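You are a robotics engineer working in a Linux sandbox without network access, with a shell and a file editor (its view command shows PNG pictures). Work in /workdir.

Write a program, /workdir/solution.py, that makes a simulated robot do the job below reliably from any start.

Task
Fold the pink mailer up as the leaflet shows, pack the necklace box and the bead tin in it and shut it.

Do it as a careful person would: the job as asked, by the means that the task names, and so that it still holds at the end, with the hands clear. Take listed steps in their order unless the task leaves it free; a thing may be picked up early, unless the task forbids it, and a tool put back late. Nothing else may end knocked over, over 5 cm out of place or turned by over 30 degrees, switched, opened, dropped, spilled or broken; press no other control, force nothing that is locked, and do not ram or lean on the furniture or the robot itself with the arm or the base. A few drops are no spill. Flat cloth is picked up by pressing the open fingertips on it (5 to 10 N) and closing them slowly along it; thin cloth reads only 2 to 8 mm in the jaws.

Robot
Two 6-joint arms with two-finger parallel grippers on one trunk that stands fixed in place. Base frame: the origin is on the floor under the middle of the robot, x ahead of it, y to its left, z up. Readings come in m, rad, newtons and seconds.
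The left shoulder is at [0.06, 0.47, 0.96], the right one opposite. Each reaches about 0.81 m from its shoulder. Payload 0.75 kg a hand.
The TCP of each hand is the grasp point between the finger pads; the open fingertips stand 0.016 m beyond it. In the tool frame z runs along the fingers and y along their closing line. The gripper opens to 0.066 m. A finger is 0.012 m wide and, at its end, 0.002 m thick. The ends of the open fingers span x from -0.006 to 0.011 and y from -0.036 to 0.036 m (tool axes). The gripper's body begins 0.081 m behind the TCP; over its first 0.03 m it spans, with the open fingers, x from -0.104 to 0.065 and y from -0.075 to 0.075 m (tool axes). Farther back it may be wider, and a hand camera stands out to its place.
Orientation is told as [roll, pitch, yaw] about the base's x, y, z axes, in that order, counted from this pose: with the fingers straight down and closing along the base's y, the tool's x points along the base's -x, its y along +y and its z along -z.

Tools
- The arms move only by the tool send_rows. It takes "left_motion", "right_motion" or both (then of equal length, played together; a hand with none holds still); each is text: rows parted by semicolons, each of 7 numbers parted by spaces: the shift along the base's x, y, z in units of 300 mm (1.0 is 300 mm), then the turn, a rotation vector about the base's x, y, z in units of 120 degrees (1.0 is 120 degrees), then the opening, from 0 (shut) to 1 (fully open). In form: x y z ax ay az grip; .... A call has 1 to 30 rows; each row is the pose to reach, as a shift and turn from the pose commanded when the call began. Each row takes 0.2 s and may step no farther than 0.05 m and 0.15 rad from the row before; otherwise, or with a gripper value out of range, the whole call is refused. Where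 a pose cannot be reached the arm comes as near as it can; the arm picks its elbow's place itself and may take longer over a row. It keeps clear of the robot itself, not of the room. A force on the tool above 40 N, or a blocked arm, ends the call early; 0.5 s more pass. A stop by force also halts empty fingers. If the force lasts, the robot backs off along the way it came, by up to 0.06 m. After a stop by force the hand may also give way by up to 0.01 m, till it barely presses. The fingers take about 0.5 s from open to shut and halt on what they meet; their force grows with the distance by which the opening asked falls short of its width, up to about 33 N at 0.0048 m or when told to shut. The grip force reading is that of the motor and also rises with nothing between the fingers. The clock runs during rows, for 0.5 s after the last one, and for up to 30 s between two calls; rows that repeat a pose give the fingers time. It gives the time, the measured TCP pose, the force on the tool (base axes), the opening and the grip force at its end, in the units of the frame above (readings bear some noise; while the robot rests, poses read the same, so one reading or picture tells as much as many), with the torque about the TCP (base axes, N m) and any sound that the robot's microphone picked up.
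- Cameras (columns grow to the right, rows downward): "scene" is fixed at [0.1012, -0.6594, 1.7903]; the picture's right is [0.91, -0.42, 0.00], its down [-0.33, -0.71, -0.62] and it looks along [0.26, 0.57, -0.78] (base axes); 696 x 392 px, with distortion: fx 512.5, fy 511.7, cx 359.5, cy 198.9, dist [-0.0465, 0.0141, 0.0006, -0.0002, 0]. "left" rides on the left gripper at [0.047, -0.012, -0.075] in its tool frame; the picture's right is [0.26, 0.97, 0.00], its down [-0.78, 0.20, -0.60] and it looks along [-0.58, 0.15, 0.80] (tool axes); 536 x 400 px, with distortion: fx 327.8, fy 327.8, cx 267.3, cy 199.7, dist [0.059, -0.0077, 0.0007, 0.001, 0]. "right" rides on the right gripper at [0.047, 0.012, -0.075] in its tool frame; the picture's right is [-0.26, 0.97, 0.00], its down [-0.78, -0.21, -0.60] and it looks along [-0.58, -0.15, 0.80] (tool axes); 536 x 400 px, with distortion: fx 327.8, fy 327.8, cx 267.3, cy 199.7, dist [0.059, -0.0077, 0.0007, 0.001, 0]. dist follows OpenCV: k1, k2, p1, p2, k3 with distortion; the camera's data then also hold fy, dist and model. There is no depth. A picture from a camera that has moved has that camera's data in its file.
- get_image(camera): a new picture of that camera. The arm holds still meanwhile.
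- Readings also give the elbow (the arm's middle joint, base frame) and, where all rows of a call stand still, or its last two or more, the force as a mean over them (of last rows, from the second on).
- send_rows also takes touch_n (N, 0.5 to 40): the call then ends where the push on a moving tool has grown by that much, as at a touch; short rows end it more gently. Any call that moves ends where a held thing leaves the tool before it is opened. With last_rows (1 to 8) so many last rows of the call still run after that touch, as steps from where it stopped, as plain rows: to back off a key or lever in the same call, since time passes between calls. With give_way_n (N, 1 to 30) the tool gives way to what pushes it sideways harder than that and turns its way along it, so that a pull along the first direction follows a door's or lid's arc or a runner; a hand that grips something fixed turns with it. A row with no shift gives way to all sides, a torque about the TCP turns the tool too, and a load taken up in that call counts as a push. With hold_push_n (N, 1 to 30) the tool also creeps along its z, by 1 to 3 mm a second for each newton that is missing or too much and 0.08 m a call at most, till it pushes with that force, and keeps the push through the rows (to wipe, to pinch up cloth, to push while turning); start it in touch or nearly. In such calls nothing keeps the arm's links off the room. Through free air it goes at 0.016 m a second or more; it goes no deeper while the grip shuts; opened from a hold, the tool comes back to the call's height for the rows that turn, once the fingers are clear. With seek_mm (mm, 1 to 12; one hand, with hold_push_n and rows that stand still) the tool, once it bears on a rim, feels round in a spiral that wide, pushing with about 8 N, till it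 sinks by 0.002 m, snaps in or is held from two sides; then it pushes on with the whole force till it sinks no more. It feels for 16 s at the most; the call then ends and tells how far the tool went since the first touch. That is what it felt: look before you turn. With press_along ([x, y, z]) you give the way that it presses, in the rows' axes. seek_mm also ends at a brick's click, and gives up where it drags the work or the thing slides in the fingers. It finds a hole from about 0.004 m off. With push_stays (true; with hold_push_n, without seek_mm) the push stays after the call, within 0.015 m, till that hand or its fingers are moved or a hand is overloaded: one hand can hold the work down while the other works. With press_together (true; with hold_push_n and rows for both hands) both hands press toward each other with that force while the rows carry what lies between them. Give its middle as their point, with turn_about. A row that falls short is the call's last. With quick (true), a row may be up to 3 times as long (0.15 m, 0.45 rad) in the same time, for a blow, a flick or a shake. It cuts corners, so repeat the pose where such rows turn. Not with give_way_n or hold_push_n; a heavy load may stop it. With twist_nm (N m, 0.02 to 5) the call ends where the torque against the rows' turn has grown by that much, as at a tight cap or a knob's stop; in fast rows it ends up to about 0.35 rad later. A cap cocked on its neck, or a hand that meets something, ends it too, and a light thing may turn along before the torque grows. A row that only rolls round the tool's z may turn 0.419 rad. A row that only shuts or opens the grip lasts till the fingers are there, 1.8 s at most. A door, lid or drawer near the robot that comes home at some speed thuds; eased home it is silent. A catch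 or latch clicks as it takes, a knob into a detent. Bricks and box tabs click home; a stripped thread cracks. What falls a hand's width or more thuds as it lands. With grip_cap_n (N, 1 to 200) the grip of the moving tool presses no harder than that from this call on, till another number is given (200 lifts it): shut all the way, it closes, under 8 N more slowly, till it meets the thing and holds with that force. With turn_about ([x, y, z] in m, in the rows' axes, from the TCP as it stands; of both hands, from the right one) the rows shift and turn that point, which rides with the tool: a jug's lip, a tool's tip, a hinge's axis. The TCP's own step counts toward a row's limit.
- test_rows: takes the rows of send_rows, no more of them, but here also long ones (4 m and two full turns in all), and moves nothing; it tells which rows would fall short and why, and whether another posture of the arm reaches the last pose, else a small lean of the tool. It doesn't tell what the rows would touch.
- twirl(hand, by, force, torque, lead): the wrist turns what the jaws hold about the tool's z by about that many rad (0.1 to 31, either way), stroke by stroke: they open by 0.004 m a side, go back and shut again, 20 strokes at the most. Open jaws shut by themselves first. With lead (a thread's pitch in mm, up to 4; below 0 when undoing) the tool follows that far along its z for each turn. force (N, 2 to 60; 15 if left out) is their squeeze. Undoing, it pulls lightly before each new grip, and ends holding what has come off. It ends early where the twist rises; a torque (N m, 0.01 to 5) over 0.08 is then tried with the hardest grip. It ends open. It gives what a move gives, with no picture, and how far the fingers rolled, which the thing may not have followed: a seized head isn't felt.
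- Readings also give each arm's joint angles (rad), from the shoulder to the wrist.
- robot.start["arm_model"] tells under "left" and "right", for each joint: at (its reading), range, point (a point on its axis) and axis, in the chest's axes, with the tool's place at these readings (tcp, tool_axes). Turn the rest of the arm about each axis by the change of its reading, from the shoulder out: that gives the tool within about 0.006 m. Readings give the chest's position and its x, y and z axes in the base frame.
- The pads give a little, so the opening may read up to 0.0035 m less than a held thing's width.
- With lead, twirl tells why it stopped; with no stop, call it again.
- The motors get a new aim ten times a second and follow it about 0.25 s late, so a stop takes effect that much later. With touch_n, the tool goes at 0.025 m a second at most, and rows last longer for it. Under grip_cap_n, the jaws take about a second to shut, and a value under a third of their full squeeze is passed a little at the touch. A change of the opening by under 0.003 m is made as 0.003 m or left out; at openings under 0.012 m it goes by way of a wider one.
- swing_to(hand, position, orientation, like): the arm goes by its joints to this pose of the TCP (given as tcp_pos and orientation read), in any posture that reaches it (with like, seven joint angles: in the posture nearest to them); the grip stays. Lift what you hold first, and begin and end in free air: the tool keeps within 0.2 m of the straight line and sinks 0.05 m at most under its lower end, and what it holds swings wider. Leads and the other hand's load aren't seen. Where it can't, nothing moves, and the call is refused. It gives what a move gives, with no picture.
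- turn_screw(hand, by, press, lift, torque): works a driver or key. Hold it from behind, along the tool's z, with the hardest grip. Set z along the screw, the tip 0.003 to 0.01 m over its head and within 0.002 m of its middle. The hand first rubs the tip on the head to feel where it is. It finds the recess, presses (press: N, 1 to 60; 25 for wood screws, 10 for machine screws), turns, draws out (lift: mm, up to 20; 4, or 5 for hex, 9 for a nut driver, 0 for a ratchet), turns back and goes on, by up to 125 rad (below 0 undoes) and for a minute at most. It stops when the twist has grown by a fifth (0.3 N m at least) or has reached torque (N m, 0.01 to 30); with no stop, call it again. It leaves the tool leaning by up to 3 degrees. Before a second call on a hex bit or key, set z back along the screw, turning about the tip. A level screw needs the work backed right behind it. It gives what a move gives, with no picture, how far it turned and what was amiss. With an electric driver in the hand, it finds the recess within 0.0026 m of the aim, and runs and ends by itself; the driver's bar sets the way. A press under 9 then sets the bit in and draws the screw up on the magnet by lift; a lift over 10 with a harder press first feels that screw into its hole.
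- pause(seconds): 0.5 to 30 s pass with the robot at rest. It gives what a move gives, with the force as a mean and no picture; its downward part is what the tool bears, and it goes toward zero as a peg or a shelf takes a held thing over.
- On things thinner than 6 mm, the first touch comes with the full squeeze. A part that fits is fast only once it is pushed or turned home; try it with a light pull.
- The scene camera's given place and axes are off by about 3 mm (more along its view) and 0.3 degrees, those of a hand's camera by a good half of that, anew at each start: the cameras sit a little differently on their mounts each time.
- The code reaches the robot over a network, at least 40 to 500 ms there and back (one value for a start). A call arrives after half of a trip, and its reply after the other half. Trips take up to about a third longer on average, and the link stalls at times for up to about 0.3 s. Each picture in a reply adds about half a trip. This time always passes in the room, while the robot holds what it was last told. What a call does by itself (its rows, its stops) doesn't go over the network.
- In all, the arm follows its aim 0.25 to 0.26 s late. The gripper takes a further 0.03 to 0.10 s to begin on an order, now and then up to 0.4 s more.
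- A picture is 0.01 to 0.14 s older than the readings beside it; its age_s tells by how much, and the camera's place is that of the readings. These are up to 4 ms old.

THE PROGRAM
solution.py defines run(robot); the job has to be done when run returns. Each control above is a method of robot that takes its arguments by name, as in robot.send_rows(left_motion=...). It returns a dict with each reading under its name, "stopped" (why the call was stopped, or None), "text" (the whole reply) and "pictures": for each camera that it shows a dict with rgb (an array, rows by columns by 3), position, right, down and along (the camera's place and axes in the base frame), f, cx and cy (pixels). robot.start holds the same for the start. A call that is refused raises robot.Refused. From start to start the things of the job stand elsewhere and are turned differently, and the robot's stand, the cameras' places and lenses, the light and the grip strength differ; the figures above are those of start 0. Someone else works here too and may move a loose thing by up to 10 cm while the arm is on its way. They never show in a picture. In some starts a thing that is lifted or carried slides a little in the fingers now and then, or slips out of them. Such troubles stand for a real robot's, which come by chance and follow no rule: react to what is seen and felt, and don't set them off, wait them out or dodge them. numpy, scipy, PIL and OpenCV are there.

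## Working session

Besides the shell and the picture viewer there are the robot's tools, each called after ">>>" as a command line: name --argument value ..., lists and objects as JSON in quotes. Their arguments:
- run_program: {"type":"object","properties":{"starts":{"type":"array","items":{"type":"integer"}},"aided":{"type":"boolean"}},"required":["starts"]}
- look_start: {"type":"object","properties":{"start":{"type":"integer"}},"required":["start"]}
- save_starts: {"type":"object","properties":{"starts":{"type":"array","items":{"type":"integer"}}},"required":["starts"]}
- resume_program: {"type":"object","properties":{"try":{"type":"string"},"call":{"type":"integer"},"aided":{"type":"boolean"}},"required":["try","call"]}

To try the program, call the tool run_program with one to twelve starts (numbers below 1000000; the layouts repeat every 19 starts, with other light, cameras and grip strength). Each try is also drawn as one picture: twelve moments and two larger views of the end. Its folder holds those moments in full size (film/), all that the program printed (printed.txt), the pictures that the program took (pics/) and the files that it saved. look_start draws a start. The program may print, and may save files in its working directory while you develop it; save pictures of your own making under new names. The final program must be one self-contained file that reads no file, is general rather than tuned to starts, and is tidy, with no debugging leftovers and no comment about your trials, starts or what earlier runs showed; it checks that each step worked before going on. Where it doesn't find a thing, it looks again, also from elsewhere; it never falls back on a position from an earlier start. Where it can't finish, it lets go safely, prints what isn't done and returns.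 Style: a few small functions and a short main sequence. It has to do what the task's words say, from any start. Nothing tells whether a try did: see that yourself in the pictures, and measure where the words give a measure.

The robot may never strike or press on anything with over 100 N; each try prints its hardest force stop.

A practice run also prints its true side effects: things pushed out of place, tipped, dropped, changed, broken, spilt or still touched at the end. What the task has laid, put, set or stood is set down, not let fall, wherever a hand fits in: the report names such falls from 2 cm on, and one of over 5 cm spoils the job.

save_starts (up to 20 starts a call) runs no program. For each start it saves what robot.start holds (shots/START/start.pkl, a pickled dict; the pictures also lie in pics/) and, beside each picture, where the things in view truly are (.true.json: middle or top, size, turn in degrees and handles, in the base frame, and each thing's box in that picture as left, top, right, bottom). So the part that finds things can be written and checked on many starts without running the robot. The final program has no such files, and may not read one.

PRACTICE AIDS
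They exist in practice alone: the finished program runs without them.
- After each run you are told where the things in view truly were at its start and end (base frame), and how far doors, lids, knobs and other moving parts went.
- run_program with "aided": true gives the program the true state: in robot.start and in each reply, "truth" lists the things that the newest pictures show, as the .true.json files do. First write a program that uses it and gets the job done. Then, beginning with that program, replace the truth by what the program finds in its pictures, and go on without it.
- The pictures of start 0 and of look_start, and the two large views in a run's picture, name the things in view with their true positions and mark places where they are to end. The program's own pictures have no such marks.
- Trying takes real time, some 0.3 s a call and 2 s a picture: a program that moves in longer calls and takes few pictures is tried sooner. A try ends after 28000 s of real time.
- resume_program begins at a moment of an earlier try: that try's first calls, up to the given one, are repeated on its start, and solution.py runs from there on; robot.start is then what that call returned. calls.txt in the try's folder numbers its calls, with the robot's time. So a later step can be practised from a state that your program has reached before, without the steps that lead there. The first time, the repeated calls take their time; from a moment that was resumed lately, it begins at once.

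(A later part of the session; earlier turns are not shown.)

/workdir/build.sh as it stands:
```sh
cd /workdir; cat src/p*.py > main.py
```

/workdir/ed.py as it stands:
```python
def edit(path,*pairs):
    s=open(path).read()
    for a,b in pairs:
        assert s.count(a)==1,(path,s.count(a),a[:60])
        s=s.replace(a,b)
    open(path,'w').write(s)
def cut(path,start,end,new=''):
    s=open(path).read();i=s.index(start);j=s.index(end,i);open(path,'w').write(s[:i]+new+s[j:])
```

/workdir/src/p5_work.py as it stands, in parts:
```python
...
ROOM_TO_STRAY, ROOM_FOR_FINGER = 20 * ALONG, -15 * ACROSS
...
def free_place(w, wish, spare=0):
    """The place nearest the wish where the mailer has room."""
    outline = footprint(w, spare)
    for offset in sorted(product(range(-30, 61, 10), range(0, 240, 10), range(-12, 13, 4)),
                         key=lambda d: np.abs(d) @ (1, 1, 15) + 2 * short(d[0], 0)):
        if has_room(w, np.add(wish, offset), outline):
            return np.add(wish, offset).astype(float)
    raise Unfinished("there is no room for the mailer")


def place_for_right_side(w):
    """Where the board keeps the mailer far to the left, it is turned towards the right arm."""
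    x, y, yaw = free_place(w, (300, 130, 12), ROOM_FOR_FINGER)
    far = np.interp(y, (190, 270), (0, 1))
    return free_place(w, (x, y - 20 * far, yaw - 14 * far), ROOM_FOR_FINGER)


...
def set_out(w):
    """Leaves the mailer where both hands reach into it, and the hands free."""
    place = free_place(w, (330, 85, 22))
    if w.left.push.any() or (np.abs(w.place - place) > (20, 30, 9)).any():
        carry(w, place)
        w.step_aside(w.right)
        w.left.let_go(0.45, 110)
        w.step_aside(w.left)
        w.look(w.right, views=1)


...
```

```bash
cd /workdir; python3 - <<'E'
from ed import *
edit('src/p5_work.py',
 ("return free_place(w, (x, y - 20 * far, yaw - 14 * far), ROOM_FOR_FINGER)","return free_place(w, (x + 10 * far, y - 20 * far, yaw - 10 * far), ROOM_FOR_FINGER)"),
 ("place = free_place(w, (330, 85, 22))","place = free_place(w, (326, 85, 22))"),
 ("range(0, 240, 10), range(-12, 13, 4)","range(0, 240, 5), range(-12, 13, 4)"))
E
sh build.sh; (V=1 python3 dry.py 13 > /tmp/d13.txt 2>&1 &  V=1 python3 dry.py 1 > /tmp/d1.txt 2>&1; wait); tail -c 2500 /tmp/d13.txt; echo ------; tail -c 2000 /tmp/d1.txt
```

```text
.13 body 31 stand 31 finger 52
   pry left (1,) cost 1+0 slack 0.43 body 37 stand 83 finger 120
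   grip_from_under left (0,) cost 1+0 slack 0.34 body 21 stand 21 finger 112
   pry left (1,) cost 1+0 slack 0.65 body 26 stand 83 finger 38
   raise_side left (74, 45, 0, 1) cost 3+-7 slack 0.48 body 29 stand 49 finger 41
   grip_from_under left (0,) cost 0+0 slack 0.45 body 45 stand 45 finger 30
   roll_in left (24, 1) cost 153+0 slack -0.04 body 7 stand 57 finger 47
   press_top left (-15, 15, -1) cost 0+0 slack 0.59 body 30 stand 88 finger 67
   repeat left (-5, 16, 1) cost 94+40 slack 0.17 body -7 stand 81 finger 25
   pry right (1,) cost 8+0 slack 0.14 body 27 stand 27 finger 36
   raise_side right (64, 55, 12, -1) cost 8+-1 slack 0.18 body 37 stand 51 finger 47
   grip_from_under right (18,) cost 1+3 slack 0.33 body 35 stand 51 finger 24
   roll_in right (34, -1) cost 23+0 slack 0.17 body 22 stand 22 finger 37
   press_top right (-15, 15, -1) cost 8+0 slack 0.39 body 7 stand 50 finger 62
   pack_once right (0, 0, 20, 180) cost 24+1 slack 0.07 body 15 stand 15 finger 5
   pack_once right (0, 0, 20, 180) cost 24+1 slack 0.07 body 15 stand 15 finger 5
   pack_once right (180, 20, 32, 180) cost 117+2 slack 0.04 body -1 stand -1 finger -4
   pack_once right (180, 20, 32, 180) cost 117+2 slack 0.04 body -1 stand -1 finger -4
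   repeat right (-25, 24, 1) cost 5+1 slack 0.42 body 11 stand 15 finger 7
   swing_by_grip left (0, -1) cost 15+0 slack 0.37 body 47 stand 47 finger 53
   swing_by_grip left (195, 55, 1) cost 49+0 slack 0.17 body 33 stand 65 finger -1
   repeat left (75, 180) cost 1+-25 slack 0.39 body 19 stand 19 finger 24
   repeat left (-25, 16, -1) cost 58+1 slack 0.57 body -2 stand 11 finger 13
   swing_by_grip right (175, 55, -1) cost 20+0 slack 0.24 body 29 stand 103 finger -1
   repeat right (65, 0) cost 8+-22 slack 0.13 body 39 stand 77 finger 21
   repeat left (-1,) cost 105+0 slack 0.27 body -8 stand -8 finger 18
13 ok 595 t1690 cpu88 [324, 275, 0] [425, 317, -3] [425, 317, -3] [302, 170, 17] [326, 125, 22]
    l slack q4 square_wall -0.04; l slack q4 fold_side_wall/roll_in -0.04; l travel pinch_wall/travel -7.15; l body fold_side_wall/carry -0.6; l body set_out/carry 0.16; r slack q4 set_out/carry/look -0.0; r slack q4 set_out/travel -0.0; r travel pack/pack_once/travel -13.32; r body pack/pack_once/set_down 0.86; r body pack/pack_once 0.91; r slack q4 fold_wing/swing_by_grip/travel -0.0; l slack q4 shut_lid/travel -0.0; l body shut_lid -4.41;
------
.54 body 29 stand 49 finger 41
   grip_from_under left (0,) cost 0+0 slack 0.52 body 45 stand 45 finger 30
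   roll_in left (24, 1) cost 37+0 slack 0.09 body 7 stand 57 finger 47
   press_top left (-15, 15, -1) cost 0+0 slack 0.47 body 30 stand 88 finger 67
   repeat left (-15, 0, -1) cost 19+1 slack 0.07 body 16 stand 101 finger 25
   pry right (1,) cost 2+0 slack 0.24 body 30 stand 35 finger 38
   raise_side right (64, 55, 0, -1) cost 4+-2 slack 0.28 body 22 stand 75 finger 39
   grip_from_under right (0,) cost 0+0 slack 0.38 body 31 stand 61 finger 23
   roll_in right (28, -1) cost 20+0 slack 0.27 body 11 stand 23 finger 41
   press_top right (-15, 15, -1) cost 8+0 slack 0.33 body 7 stand 50 finger 62
   pack_once right (0, 0, 14, 180) cost 13+1 slack 0.17 body 13 stand 23 finger 5
   pack_once right (0, 0, 14, 180) cost 13+1 slack 0.17 body 13 stand 23 finger 5
   pack_once right (210, 20, 32, 180) cost 84+2 slack 0.07 body -1 stand -1 finger -4
   pack_once right (210, 20, 32, 180) cost 84+2 slack 0.07 body -1 stand -1 finger -4
   repeat right (-25, 24, 1) cost 5+1 slack 0.51 body 11 stand 14 finger 7
   swing_by_grip left (0, -1) cost 15+0 slack 0.42 body 46 stand 46 finger 53
   swing_by_grip left (195, 55, 1) cost 48+0 slack 0.19 body 33 stand 64 finger -1
   repeat left (75, 180) cost 1+-25 slack 0.42 body 19 stand 19 finger 24
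   repeat left (-25, 16, -1) cost 58+1 slack 0.63 body -2 stand 11 finger 13
   swing_by_grip right (195, 55, -1) cost 21+0 slack 0.38 body 33 stand 111 finger -1
   repeat right (65, 0) cost 2+-22 slack 0.22 body 39 stand 77 finger 21
   repeat left (-1,) cost 103+0 slack 0.25 body -8 stand -8 finger 18
1 ok 594 t1662 cpu85 [323, 235, 0] [421, 228, -5] [421, 228, -5] [302, 135, 17] [326, 90, 22]
    l body fold_ear/travel -7.97; l travel fold_ear/travel -7.97; l body fold_ear 2.24; l travel pinch_wall/travel 1.64; r body pack/pack_once/set_down 1.02; r body pack/pack_once 1.06; l slack q4 shut_lid/travel -0.0; l body shut_lid -3.0;
```

```bash
cd /workdir; cat src/p1_arm.py src/p2_model.py
```

```text
"""Folds a roll-end mailer from its flat blank, packs the necklace box and the bead tin, and shuts it.

Lengths are in mm and forces in N. Joint angles are in rad, all other angles in degrees.
"""
import re
from contextlib import suppress
from itertools import product, repeat as repeated

import cv2
import numpy as np
from scipy.spatial.transform import Rotation


class Unfinished(Exception):
    """A step could not be done."""


# ------------------------------------------------------------------ geometry

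TABLE = 740.0
ALONG, ACROSS, UP = np.eye(3)
DOWN_TOOL = np.diag([-1.0, 1.0, -1.0])


def unit(v):
    return np.asarray(v, float) / np.linalg.norm(v)


def rot(vec):
    return cv2.Rodrigues(np.asarray(vec, float))[0]


def turn(axis, deg):
    return rot(np.radians(deg) * unit(axis))


def turn_between(A, B):
    return Rotation.from_matrix(B[:3, :3] @ A[:3, :3].T).as_rotvec()


def frame(R=np.eye(3), p=(0, 0, 0)):
    T = np.zeros(R.shape[:-2] + (4, 4))
    T[..., :3, :3], T[..., :3, 3], T[..., 3, 3] = R, p, 1
    return T


def on_table(x, y, yaw, height=0):
    return frame(turn(UP, yaw), (x, y, TABLE + height))


def inv(T):
    return np.linalg.inv(T)


def apply(T, P):
    """Moves points by a pose, or by each of a stack of poses."""
    P = np.asarray(P, float)
    return P @ np.swapaxes(T[..., :3, :3], -1, -2) + (T[..., :3, 3] if P.ndim == 1 else T[..., None, :3, 3])


def shifted(T, by):
    return frame(p=by) @ T


def backed(T, by):
    return T @ frame(p=(0, 0, -by))


def blend(A, B, t):
    return frame(rot(t * turn_between(A, B)) @ A[:3, :3], A[:3, 3] + t * (B[:3, 3] - A[:3, 3]))


def lean(azimuth, tilt, roll=0):
    """Fingers point down, leaning by tilt towards azimuth. At roll 0 they close level, the camera underneath."""
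    return turn(UP, azimuth) @ turn(ACROSS, -tilt) @ turn(UP, roll) @ DOWN_TOOL


def placed(R, point, local):
    """The pose of orientation R that puts its point `local` at `point`."""
    return frame(R, np.asarray(point, float) - R @ np.asarray(local, float))


def lattice(low, high, n):
    return np.array(list(product(*np.linspace(low, high, n).T)))


LEANS = np.array([lean(az, tilt, roll - az)
                  for tilt in (12, 24, 34, 44, 54) for az in range(-180, 180, 15) for roll in range(-180, 180, 20)])


# ------------------------------------------------------------------ the arms

UPPER_ARM, FOREARM, HAND, JAWS = np.array([59.6, 0.0, 300.0]), 300.0, 199.8, 66.0
UPPER_LEN, UPPER_SKEW = np.linalg.norm(UPPER_ARM), np.arctan2(59.6, 300.0)
Q_LOW = np.array([-2.95, -1.75, UPPER_SKEW + 0.25, -2.95, 0.1, -2.9])
Q_HIGH = np.array([2.95, 1.18, 3.0, 2.95, 2.1, 2.9])
STIFFNESS = np.array([80, 280, 220, 60, 40, 12.0]) * 1e3
FRICTION = np.array([0.0045, 0.011, 0.006, 0.003, 0.002, 0.004])
TIP = np.array([4.0, 0.0, 15.0])
# Behind the fingers the hand is made of boxes (tool frame): rail, two cameras, wrist.
BODY = np.array([[(-35, -75, -105), (22, 75, -81)], [(-105, -23, -140), (-30, 23, -90)],
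                 [(30, -26, -100), (65, 26, -68)], [(-32, -35, -230), (32, 35, -100)]])
BODY_CORNERS = np.vstack([lattice(*box, 2) for box in BODY])
# The hands work between the robot's own stand and the back of the table.
STAND_X, STAND_Z, BACK_X, BACK_Z = 180.0, 842.0, 640.0, 1010.0
STAND = np.array([(STAND_X, y, STAND_Z) for y in range(-500, 600, 18)]
                 + [(60 + 100 * np.cos(a), y + 100 * np.sin(a), z)  # the feet of the arms
                    for y in (470, -470) for a in np.radians(range(-110, 111, 20)) for z in (860, 900, 940, 980)])


def fingertip(side, gap=JAWS):
    return TIP + side * gap / 2 * ACROSS


def finger_points(side, gap):
    """Points all over one finger, which thickens towards its root."""
    return np.array([(x, side * (gap / 2 + y), 15 - k) for k in range(0, 91, 15) for c in [min(k, 57)]
                     for x in (-1 - 0.4 * c, 9 + 0.23 * c) for y in (0, 2 + 0.48 * c)])


def shoulder(side):
    return np.array([60.0, 470.0 * side, 960.0])


def forward(side, q):
    upper = rot(-side * q[0] * UP) @ rot(q[1] * ACROSS)
    fore = upper @ rot(q[2] * ACROSS)
    R = fore @ rot(-side * q[3] * UP) @ rot(q[4] * ACROSS) @ rot(-side * q[5] * UP)
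    return frame(R, shoulder(side) + upper @ UPPER_ARM + fore[:, 2] * FOREARM + R[:, 2] * HAND)


def joints_for(side, T):
    """The joint angles for a pose, or for a stack of poses. Out of reach, the elbow angle turns negative."""
    x, y, z = np.moveaxis(T[..., :3, 3] - T[..., :3, 2] * HAND - shoulder(side), -1, 0)
    waist = np.arctan2(y, x)
    c = (x * x + y * y + z * z - UPPER_LEN ** 2 - FOREARM ** 2) / (2 * UPPER_LEN * FOREARM)
    bend = np.arccos(np.clip(c, -1, 1))
    lift = np.arctan2(np.hypot(x, y), z) - np.arctan2(FOREARM * np.sin(bend), UPPER_LEN + FOREARM * np.cos(bend))
    fore = Rotation.from_euler("ZY", np.stack([waist, lift + bend], -1).reshape(-1, 2)).inv().as_matrix()
    W = fore.reshape(T[..., :3, :3].shape) @ T[..., :3, :3]
    return np.stack([-side * waist, lift - UPPER_SKEW, bend + UPPER_SKEW - 5 * np.maximum(c - 1, 0),
                     -side * np.arctan2(W[..., 1, 2], W[..., 0, 2]), np.arccos(np.clip(W[..., 2, 2], -1, 1)),
                     -side * np.arctan2(W[..., 2, 1], -W[..., 2, 0])], -1)


def slack(q):
    return np.minimum(q - Q_LOW, Q_HIGH - q).min(-1)


def sag(q):
    fore = FOREARM * np.sin(q[1] + q[2])
    return np.array([0, 42e-6 * (UPPER_LEN * np.sin(q[1] + UPPER_SKEW) + fore), 36e-6 * fore, 0, 0, 0])


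def tool_axes(T, points):
    return np.moveaxis(apply(inv(T), points).astype(np.float32), -1, 0)


def finger_room(T, points, gap=0):
    """How far the fingers keep from the points."""
    x, y, z = tool_axes(T, points)
    k = np.clip(15 - z, 0, 57)
    return np.max([np.abs(y) - gap / 2 - 2 - 0.46 * k, x - 9 - 0.21 * k, -1 - 0.37 * k - x, z - 15, -81 - z], 0).min(-1)


def body_room(T, points):
    """How far the rest of the hand keeps from the points, the table and the ends of the work space."""
    P = tool_axes(T, np.vstack([points, STAND]))
    rooms = [np.max([np.maximum(a - p, p - b) for p, a, b in zip(P, *box.tolist())], 0).min(-1) for box in BODY]
    x, _, z = np.moveaxis(apply(T, BODY_CORNERS), -1, 0)
    walls = np.min([z - TABLE, np.maximum(x - STAND_X, z - STAND_Z), np.maximum(BACK_X - x, z - BACK_Z)], 0)
    return np.min(rooms + [walls.min(-1)], 0)


def clearance(T, points, gap):
    return np.min([finger_room(T, points, gap), body_room(T, points), T[..., 2, 3] - TABLE - 15], 0)


def short(have, want):
    return np.maximum(0, want - have)


def strain(side, T, points, gap=0):
    """The cost of poses: it grows as the joints near their limits and the hand nears the points."""
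    s, b = slack(joints_for(side, T)), body_room(T, points)
    return (300 * short(s, 0.3) ** 2 + 1000 * short(s, 0.05) + short(b, 25) ** 2 / 40 + 5 * short(b, 6)
            + short(finger_room(T, points, gap), 8) ** 2 / 8)


class Arm:
    """One arm, steered by where its tool truly is: joint offsets, sag and friction are made up for."""

    def __init__(self, robot, name):
        self.robot, self.name, self.side = robot, name, 1 if name == "left" else -1
        self.offset, self.drag, self.load = np.zeros((3, 6))
        self.grip, self.push, self.contact, self.clicks, self.other = 1.0, np.zeros(3), TIP, 0, None
        self.take(robot.start)
        self.resync()
        self.forget_lag()
        self.mount = inv(self.read) @ camera_pose(robot.start["pictures"][name])

    def take(self, reply):
        R = Rotation.from_euler("xyz", reply[self.name + "_orientation"]).as_matrix() @ DOWN_TOOL
        self.read = frame(R, np.array(reply[self.name + "_tcp_pos"]) * 1e3)
        q, fine = np.delete(reply[self.name + "_joint angles"], 2), joints_for(self.side, self.read)
        self.q = (q + fine) / 2 if np.abs(fine - q).max() < 0.01 else q
        self.elbow, self.gap = np.array(reply[self.name + "_elbow"]) * 1e3, reply[self.name + "_finger_gap"] * 1e3

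    def lose_track(self):
        """After a stop, rows count from where the tool was then: about the reading, less the sag since."""
        self.sent, self.adrift = forward(self.side, self.q - sag(self.q)), True

    def resync(self):
        self.lose_track()
        self.aim, self.q_aim = self.pose(), self.q + self.offset

    def set_offset(self, offset):
        self.q_aim = self.q_aim + offset - self.offset
        self.offset, self.aim = offset, forward(self.side, self.q_aim)

    def pose(self):
        return forward(self.side, self.q + self.offset)

    def tip(self):
        return apply(self.pose(), self.contact)

    def parts(self):
        """Clouds of points, each of which fills a convex part of the hand or the forearm."""
        T = self.pose()
        spine = np.linspace(backed(T, HAND)[:3, 3], self.elbow, 8)
        hand = [lattice(*box, 4) for box in BODY] + [finger_points(side, self.gap) for side in (1, -1)]
        return [apply(T, P) for P in hand] + [(spine[:, None] + lattice([-32] * 3, [32] * 3, 2)).reshape(-1, 3)]

    def jacobian(self, q):
        here, *moved = [apply(forward(self.side, q + step), self.contact) for step in np.eye(7, 6, -1) * 1e-6]
        return (moved - here) / 1e-6

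    def command(self, T, push):
        """The pose to ask for, so that the tool gets to T and pushes with that force."""
        q = joints_for(self.side, T)
        load = self.jacobian(q) @ push / STIFFNESS if push.any() else np.zeros(6)
        self.drag = np.clip(self.drag + (q + load - self.q_aim - self.load) / 0.0015, -1, 1)
        self.q_aim, self.load, self.aim, self.push = q, load, T, push
        return forward(self.side, q - self.offset - sag(q) + self.lag[:, 0] + self.drag * self.lag[:, 1] + load)

    def commands(self, way, step, swing):
        """Cuts waypoints, each a pose or (pose, grip, push), into pairs of pose and grip."""
        for point in way:
            A, g0, f0 = self.aim, self.grip, self.push
            B, g, f = (point + (None,))[:3] if isinstance(point, tuple) else (point, None, None)
            g, f = g0 if g is None else g, f0 if f is None else np.array(f, float)
            n = max(np.linalg.norm(B[:3, 3] - A[:3, 3]) / step, np.linalg.norm(f - f0) / 3,
                    np.degrees(np.linalg.norm(turn_between(A, B))) / swing, 1)
            for t in np.linspace(0, 1, int(np.ceil(n - 1e-6)) + 1)[1:]:
                self.grip = g0 + (g - g0) * t
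                yield self.command(blend(A, B, t), f0 + (f - f0) * t), self.grip

    def send(self, todo, **options):
        """Takes one call's worth of rows from the list and plays them."""
        start, rows = self.sent, []
        while todo and len(rows) < 30:
            T, grip = todo[0]
            n = max(np.linalg.norm(T[:3, 3] - self.sent[:3, 3]) / 46, np.linalg.norm(turn_between(self.sent, T)) / 0.14)
            self.sent = blend(self.sent, T, 1 / np.ceil(n)) if n > 1 else todo.pop(0)[0]
            rows.append((self.sent, grip))
        numbers = [[*(T[:3, 3] - start[:3, 3]) / 300, *turn_between(start, T) / np.radians(120), g] for T, g in rows]
        text = ";".join(" ".join(f"{x:.5f}" for x in row) for row in numbers)
        reply = self.robot.send_rows(**{self.name + "_motion": text}, **options)
        self.take(reply)
        self.clicks += reply["text"].count("click")
        return reply, rows

    def wait(self, seconds):
        self.clicks += self.robot.pause(seconds=seconds)["text"].count("click")

    def go(self, *way, step=30, swing=6, **options):
        """Follows the waypoints and tells whether it got through. Card that springs off the fingers is no stop."""
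        todo = list(self.commands(way, step, swing))
        while todo:
            reply, rows = self.send(todo, **options)
            if reply["stopped"]:
                self.other.push_again(reply)
            if "left the tool" in reply["text"]:
                self.lose_track()
                row = re.search(r"in row (\d+)", reply["text"])
                todo[:0] = rows[int(row[1]) - 1 if row else -1:]
            elif reply["stopped"] or "out of reach" in reply["text"]:
                self.resync()
                return False
        return True

    def push_again(self, reply):
        """A stop of either arm ends the push of both: takes it up again."""
        self.take(reply)
        self.lose_track()
        if self.push.any():
            self.send([(self.command(self.aim, self.push), self.grip)])

    def forget_lag(self):
        self.lag = np.stack([np.zeros(6), FRICTION], 1)  # per joint: steady droop, friction
        self.lag_cov = np.array([np.diag([0.005, 0.3 * f]) ** 2 for f in FRICTION])

    def learn_lag(self):
        miss = np.clip(self.q_aim - self.offset - self.q, -0.02, 0.02)
        for j in np.flatnonzero(np.abs(self.drag) == 1):
            h, P = np.array([1.0, self.drag[j]]), self.lag_cov[j] + np.diag([0.002 ** 2, 0.0003 ** 2])
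            gain = P @ h / (h @ P @ h + 0.0015 ** 2)
            self.lag[j] += gain * miss[j]
            self.lag_cov[j] = P - np.outer(gain, h @ P)

    def reach(self, *way, within=1.2, **options):
        """Goes through free air, then corrects until the contact point is where it should be."""
        through = self.go(*way, **options)
        for _ in range(3 * through):
            self.learn_lag()
            if np.linalg.norm(self.tip() - apply(self.aim, self.contact)) < within:
                break
            self.q_aim = self.q + self.offset
            self.go(self.aim)
        return through

    def bear(self, force):
        """From a touch: stays where it has got to and presses down with this force."""
        self.aim = shifted(self.aim, UP * (self.tip() - apply(self.aim, self.contact)))
        self.q_aim = joints_for(self.side, self.aim)
        self.go((self.aim, None, -force * UP))

    def set_grip(self, grip, **options):
        """Moves the jaws and gives them time to get there."""
        self.go(*[(self.aim, grip)] * 6, **options)

    def let_go(self, grip=None, by=70):
        """Ends the push, opens the jaws and draws the fingers straight back."""
        self.go((self.aim, grip, (0, 0, 0)), grip_cap_n=200)
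        self.go(backed(self.aim, by), step=15)

    def swing_to(self, T):
        """Moves by an absolute command, after which it is sure again what rows count from."""
        self.forget_lag()
        sent = self.command(T, np.zeros(3))
        angles = Rotation.from_matrix(sent[:3, :3] @ DOWN_TOOL).as_euler("xyz")
        self.take(self.robot.swing_to(hand=self.name, position=(sent[:3, 3] / 1e3).tolist(), orientation=angles.tolist(),
                                      like=np.insert(self.q_aim - self.offset, 2, 0).tolist()))
        self.sent, self.adrift = sent, False

    def route(self, T, points):
        """The way to a pose, straight in the joints between two raised postures, that keeps best clear of the points."""
        def raised(q):
            A, (back, up) = forward(self.side, q), np.array([(70, 0), (0, 70), (90, 90), (0, 170), (120, 220)]).T
            poses = np.array([shifted(backed(A, b), u * UP) for b, u in zip(back, up)])
            return [q, *np.clip(joints_for(self.side, poses), Q_LOW + (0, 0, 0.3, 0, 0.2, 0), Q_HIGH)]

        def leg(a, b):
            return [forward(self.side, q) for q in np.linspace(a, b, int(np.abs(b - a).max() / 0.09) + 2)[1:]]

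        def cost(a, b):
            return (1 + short(clearance(np.array(leg(a, b)), points, self.gap), 50) ** 2 / 20).sum()

        start, goal = self.q_aim, joints_for(self.side, T)
        outs, ins = [(cost(start, q), q) for q in raised(start)], [(cost(q, goal), q) for q in raised(goal)]
        _, a, b = min(((c + cost(a, b) + d, a, b) for c, a in outs for d, b in ins), key=lambda way: way[0])
        return leg(start, a) + leg(a, b) + leg(b, goal)


# ------------------------------------------------------------------ the mailer and the things to pack
# The mailer's frame lies on the table under the middle of its base: u towards the lid, v to the left.

CARD = 2.8
BACK, FRONT, LEFT, RIGHT = 1, -1, 1, -1
WALL, HAND_NAME = {BACK: "back", FRONT: "front"}, {LEFT: "left", RIGHT: "right"}


def part(kind, side):
    return f"{HAND_NAME[side]}_{kind}"


def ear_of(end, side):
    return part(WALL[end] + "_ear", side)


def both_sides(half):
    return half + [(u, -v) for u, v in half[::-1]]


def both_ends(half):
    return half + [(-u, v) for u, v in half[::-1]]


def side_panels(side):
    def mirrored(outline, end=1):
        return [(u * end, v * side) for u, v in outline]

    ear = [(63.5, 95), (63.5, 152), (106, 152), (121.1, 127), (121.2, 95)]
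    wing = [(126, 86.7), (129, 98.6), (134.5, 109), (144.2, 118.8), (158.3, 130.6), (178, 141), (217, 141), (236, 86.7)]
    inner = both_ends([(58, 168.2), (55, 229), (44, 229), (43, 231.3), (22, 231.3), (21, 229)])
    rows = [("front_ear", "front", mirrored(ear, FRONT)), ("back_ear", "back", mirrored(ear)),
            ("outer", "base", mirrored(both_ends([(62.3, 98.4), (62.3, 161.5)]))),
            ("top", part("outer", side), mirrored(both_ends([(58.2, 161.3), (58.2, 168.2)]))),
            ("inner", part("top", side), mirrored(inner)), ("wing", "lid", mirrored(wing))]
    return {part(kind, side): (parent, (0, side), outline) for kind, parent, outline in rows}


# name: (parent, direction away from the crease, outline, which begins on the crease)
PANELS = {
    "base": (None, (1, 0), both_sides([(61.5, 98.4), (-61.5, 98.4)])),
    "front": ("base", (-1, 0), both_sides([(-61.5, 95), (-124, 95), (-124, 11), (-117, 8), (-113.5, 3)])),
    "back": ("base", (1, 0), both_sides([(61.5, 95), (124.3, 95)])),
    "lid": ("back", (1, 0), both_sides([(124.3, 86.7), (244, 86.7)])),
    "flap": ("lid", (1, 0), both_sides([(244, 83), (281, 82), (291, 79), (298, 72), (301, 62)])),
    **side_panels(LEFT), **side_panels(RIGHT),
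}
CREASES = list(PANELS)[1:]
SLOTS = [[(a, s * 88.8), (b, s * 88.8), (b, s * 93.8), (a, s * 93.8)] for s in (1, -1) for a, b in ((20, 45), (-45, -20))]
BOX, TIN, BOARD = "necklace box", "bead tin", "board"
SIZE = {BOX: (95, 50, 20), TIN: (52, 52, 18), BOARD: (200, 140, 8)}


def panel_frames(fold):
    """For each panel, the motion from the flat blank to its folded place."""
    F = {"base": np.eye(4)}
    for name in CREASES:
        parent, (du, dv), outline = PANELS[name]
        hinge = (*outline[0], CARD / 2)
        F[name] = F[parent] @ placed(rot(np.radians(fold.get(name, 0.0)) * np.array([dv, -du, 0])), hinge, hinge)
    return F


def rim_points(outline, step):
    P = np.array(outline, float)
    return np.vstack([np.linspace(a, b, int(np.linalg.norm(b - a) / step) + 1, endpoint=False)
                      for a, b in zip(P, np.roll(P, -1, 0))])


def panel_points(name, step, height=CARD / 2):
    P = np.array(PANELS[name][2], np.float32)
    grid = product(*[np.arange(a, b, step).tolist() for a, b in zip(P.min(0), P.max(0))])
    inside = [g for g in grid if cv2.pointPolygonTest(P, g, False) > 0]
    return np.insert(np.vstack(inside + [rim_points(P, step)]), 2, height, 1)


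PANEL_POINTS = {name: panel_points(name, 14) for name in PANELS}


def mailer_points(fold, skip=()):
    return np.vstack([apply(F, PANEL_POINTS[name]) for name, F in panel_frames(fold).items() if name not in skip])


def thing_points(name, T):
    a, b, height = SIZE[name]
    return apply(T, [(x, y, height) for x, y in lattice((-a / 2, -b / 2), (a / 2, b / 2), a // 25 + 2)])


def strip_fold(side, outer, top):
    """The three panels of a side wall; the narrow top and the inner wall bend alike."""
    return {part("outer", side): outer, part("top", side): top, part("inner", side): top}
```

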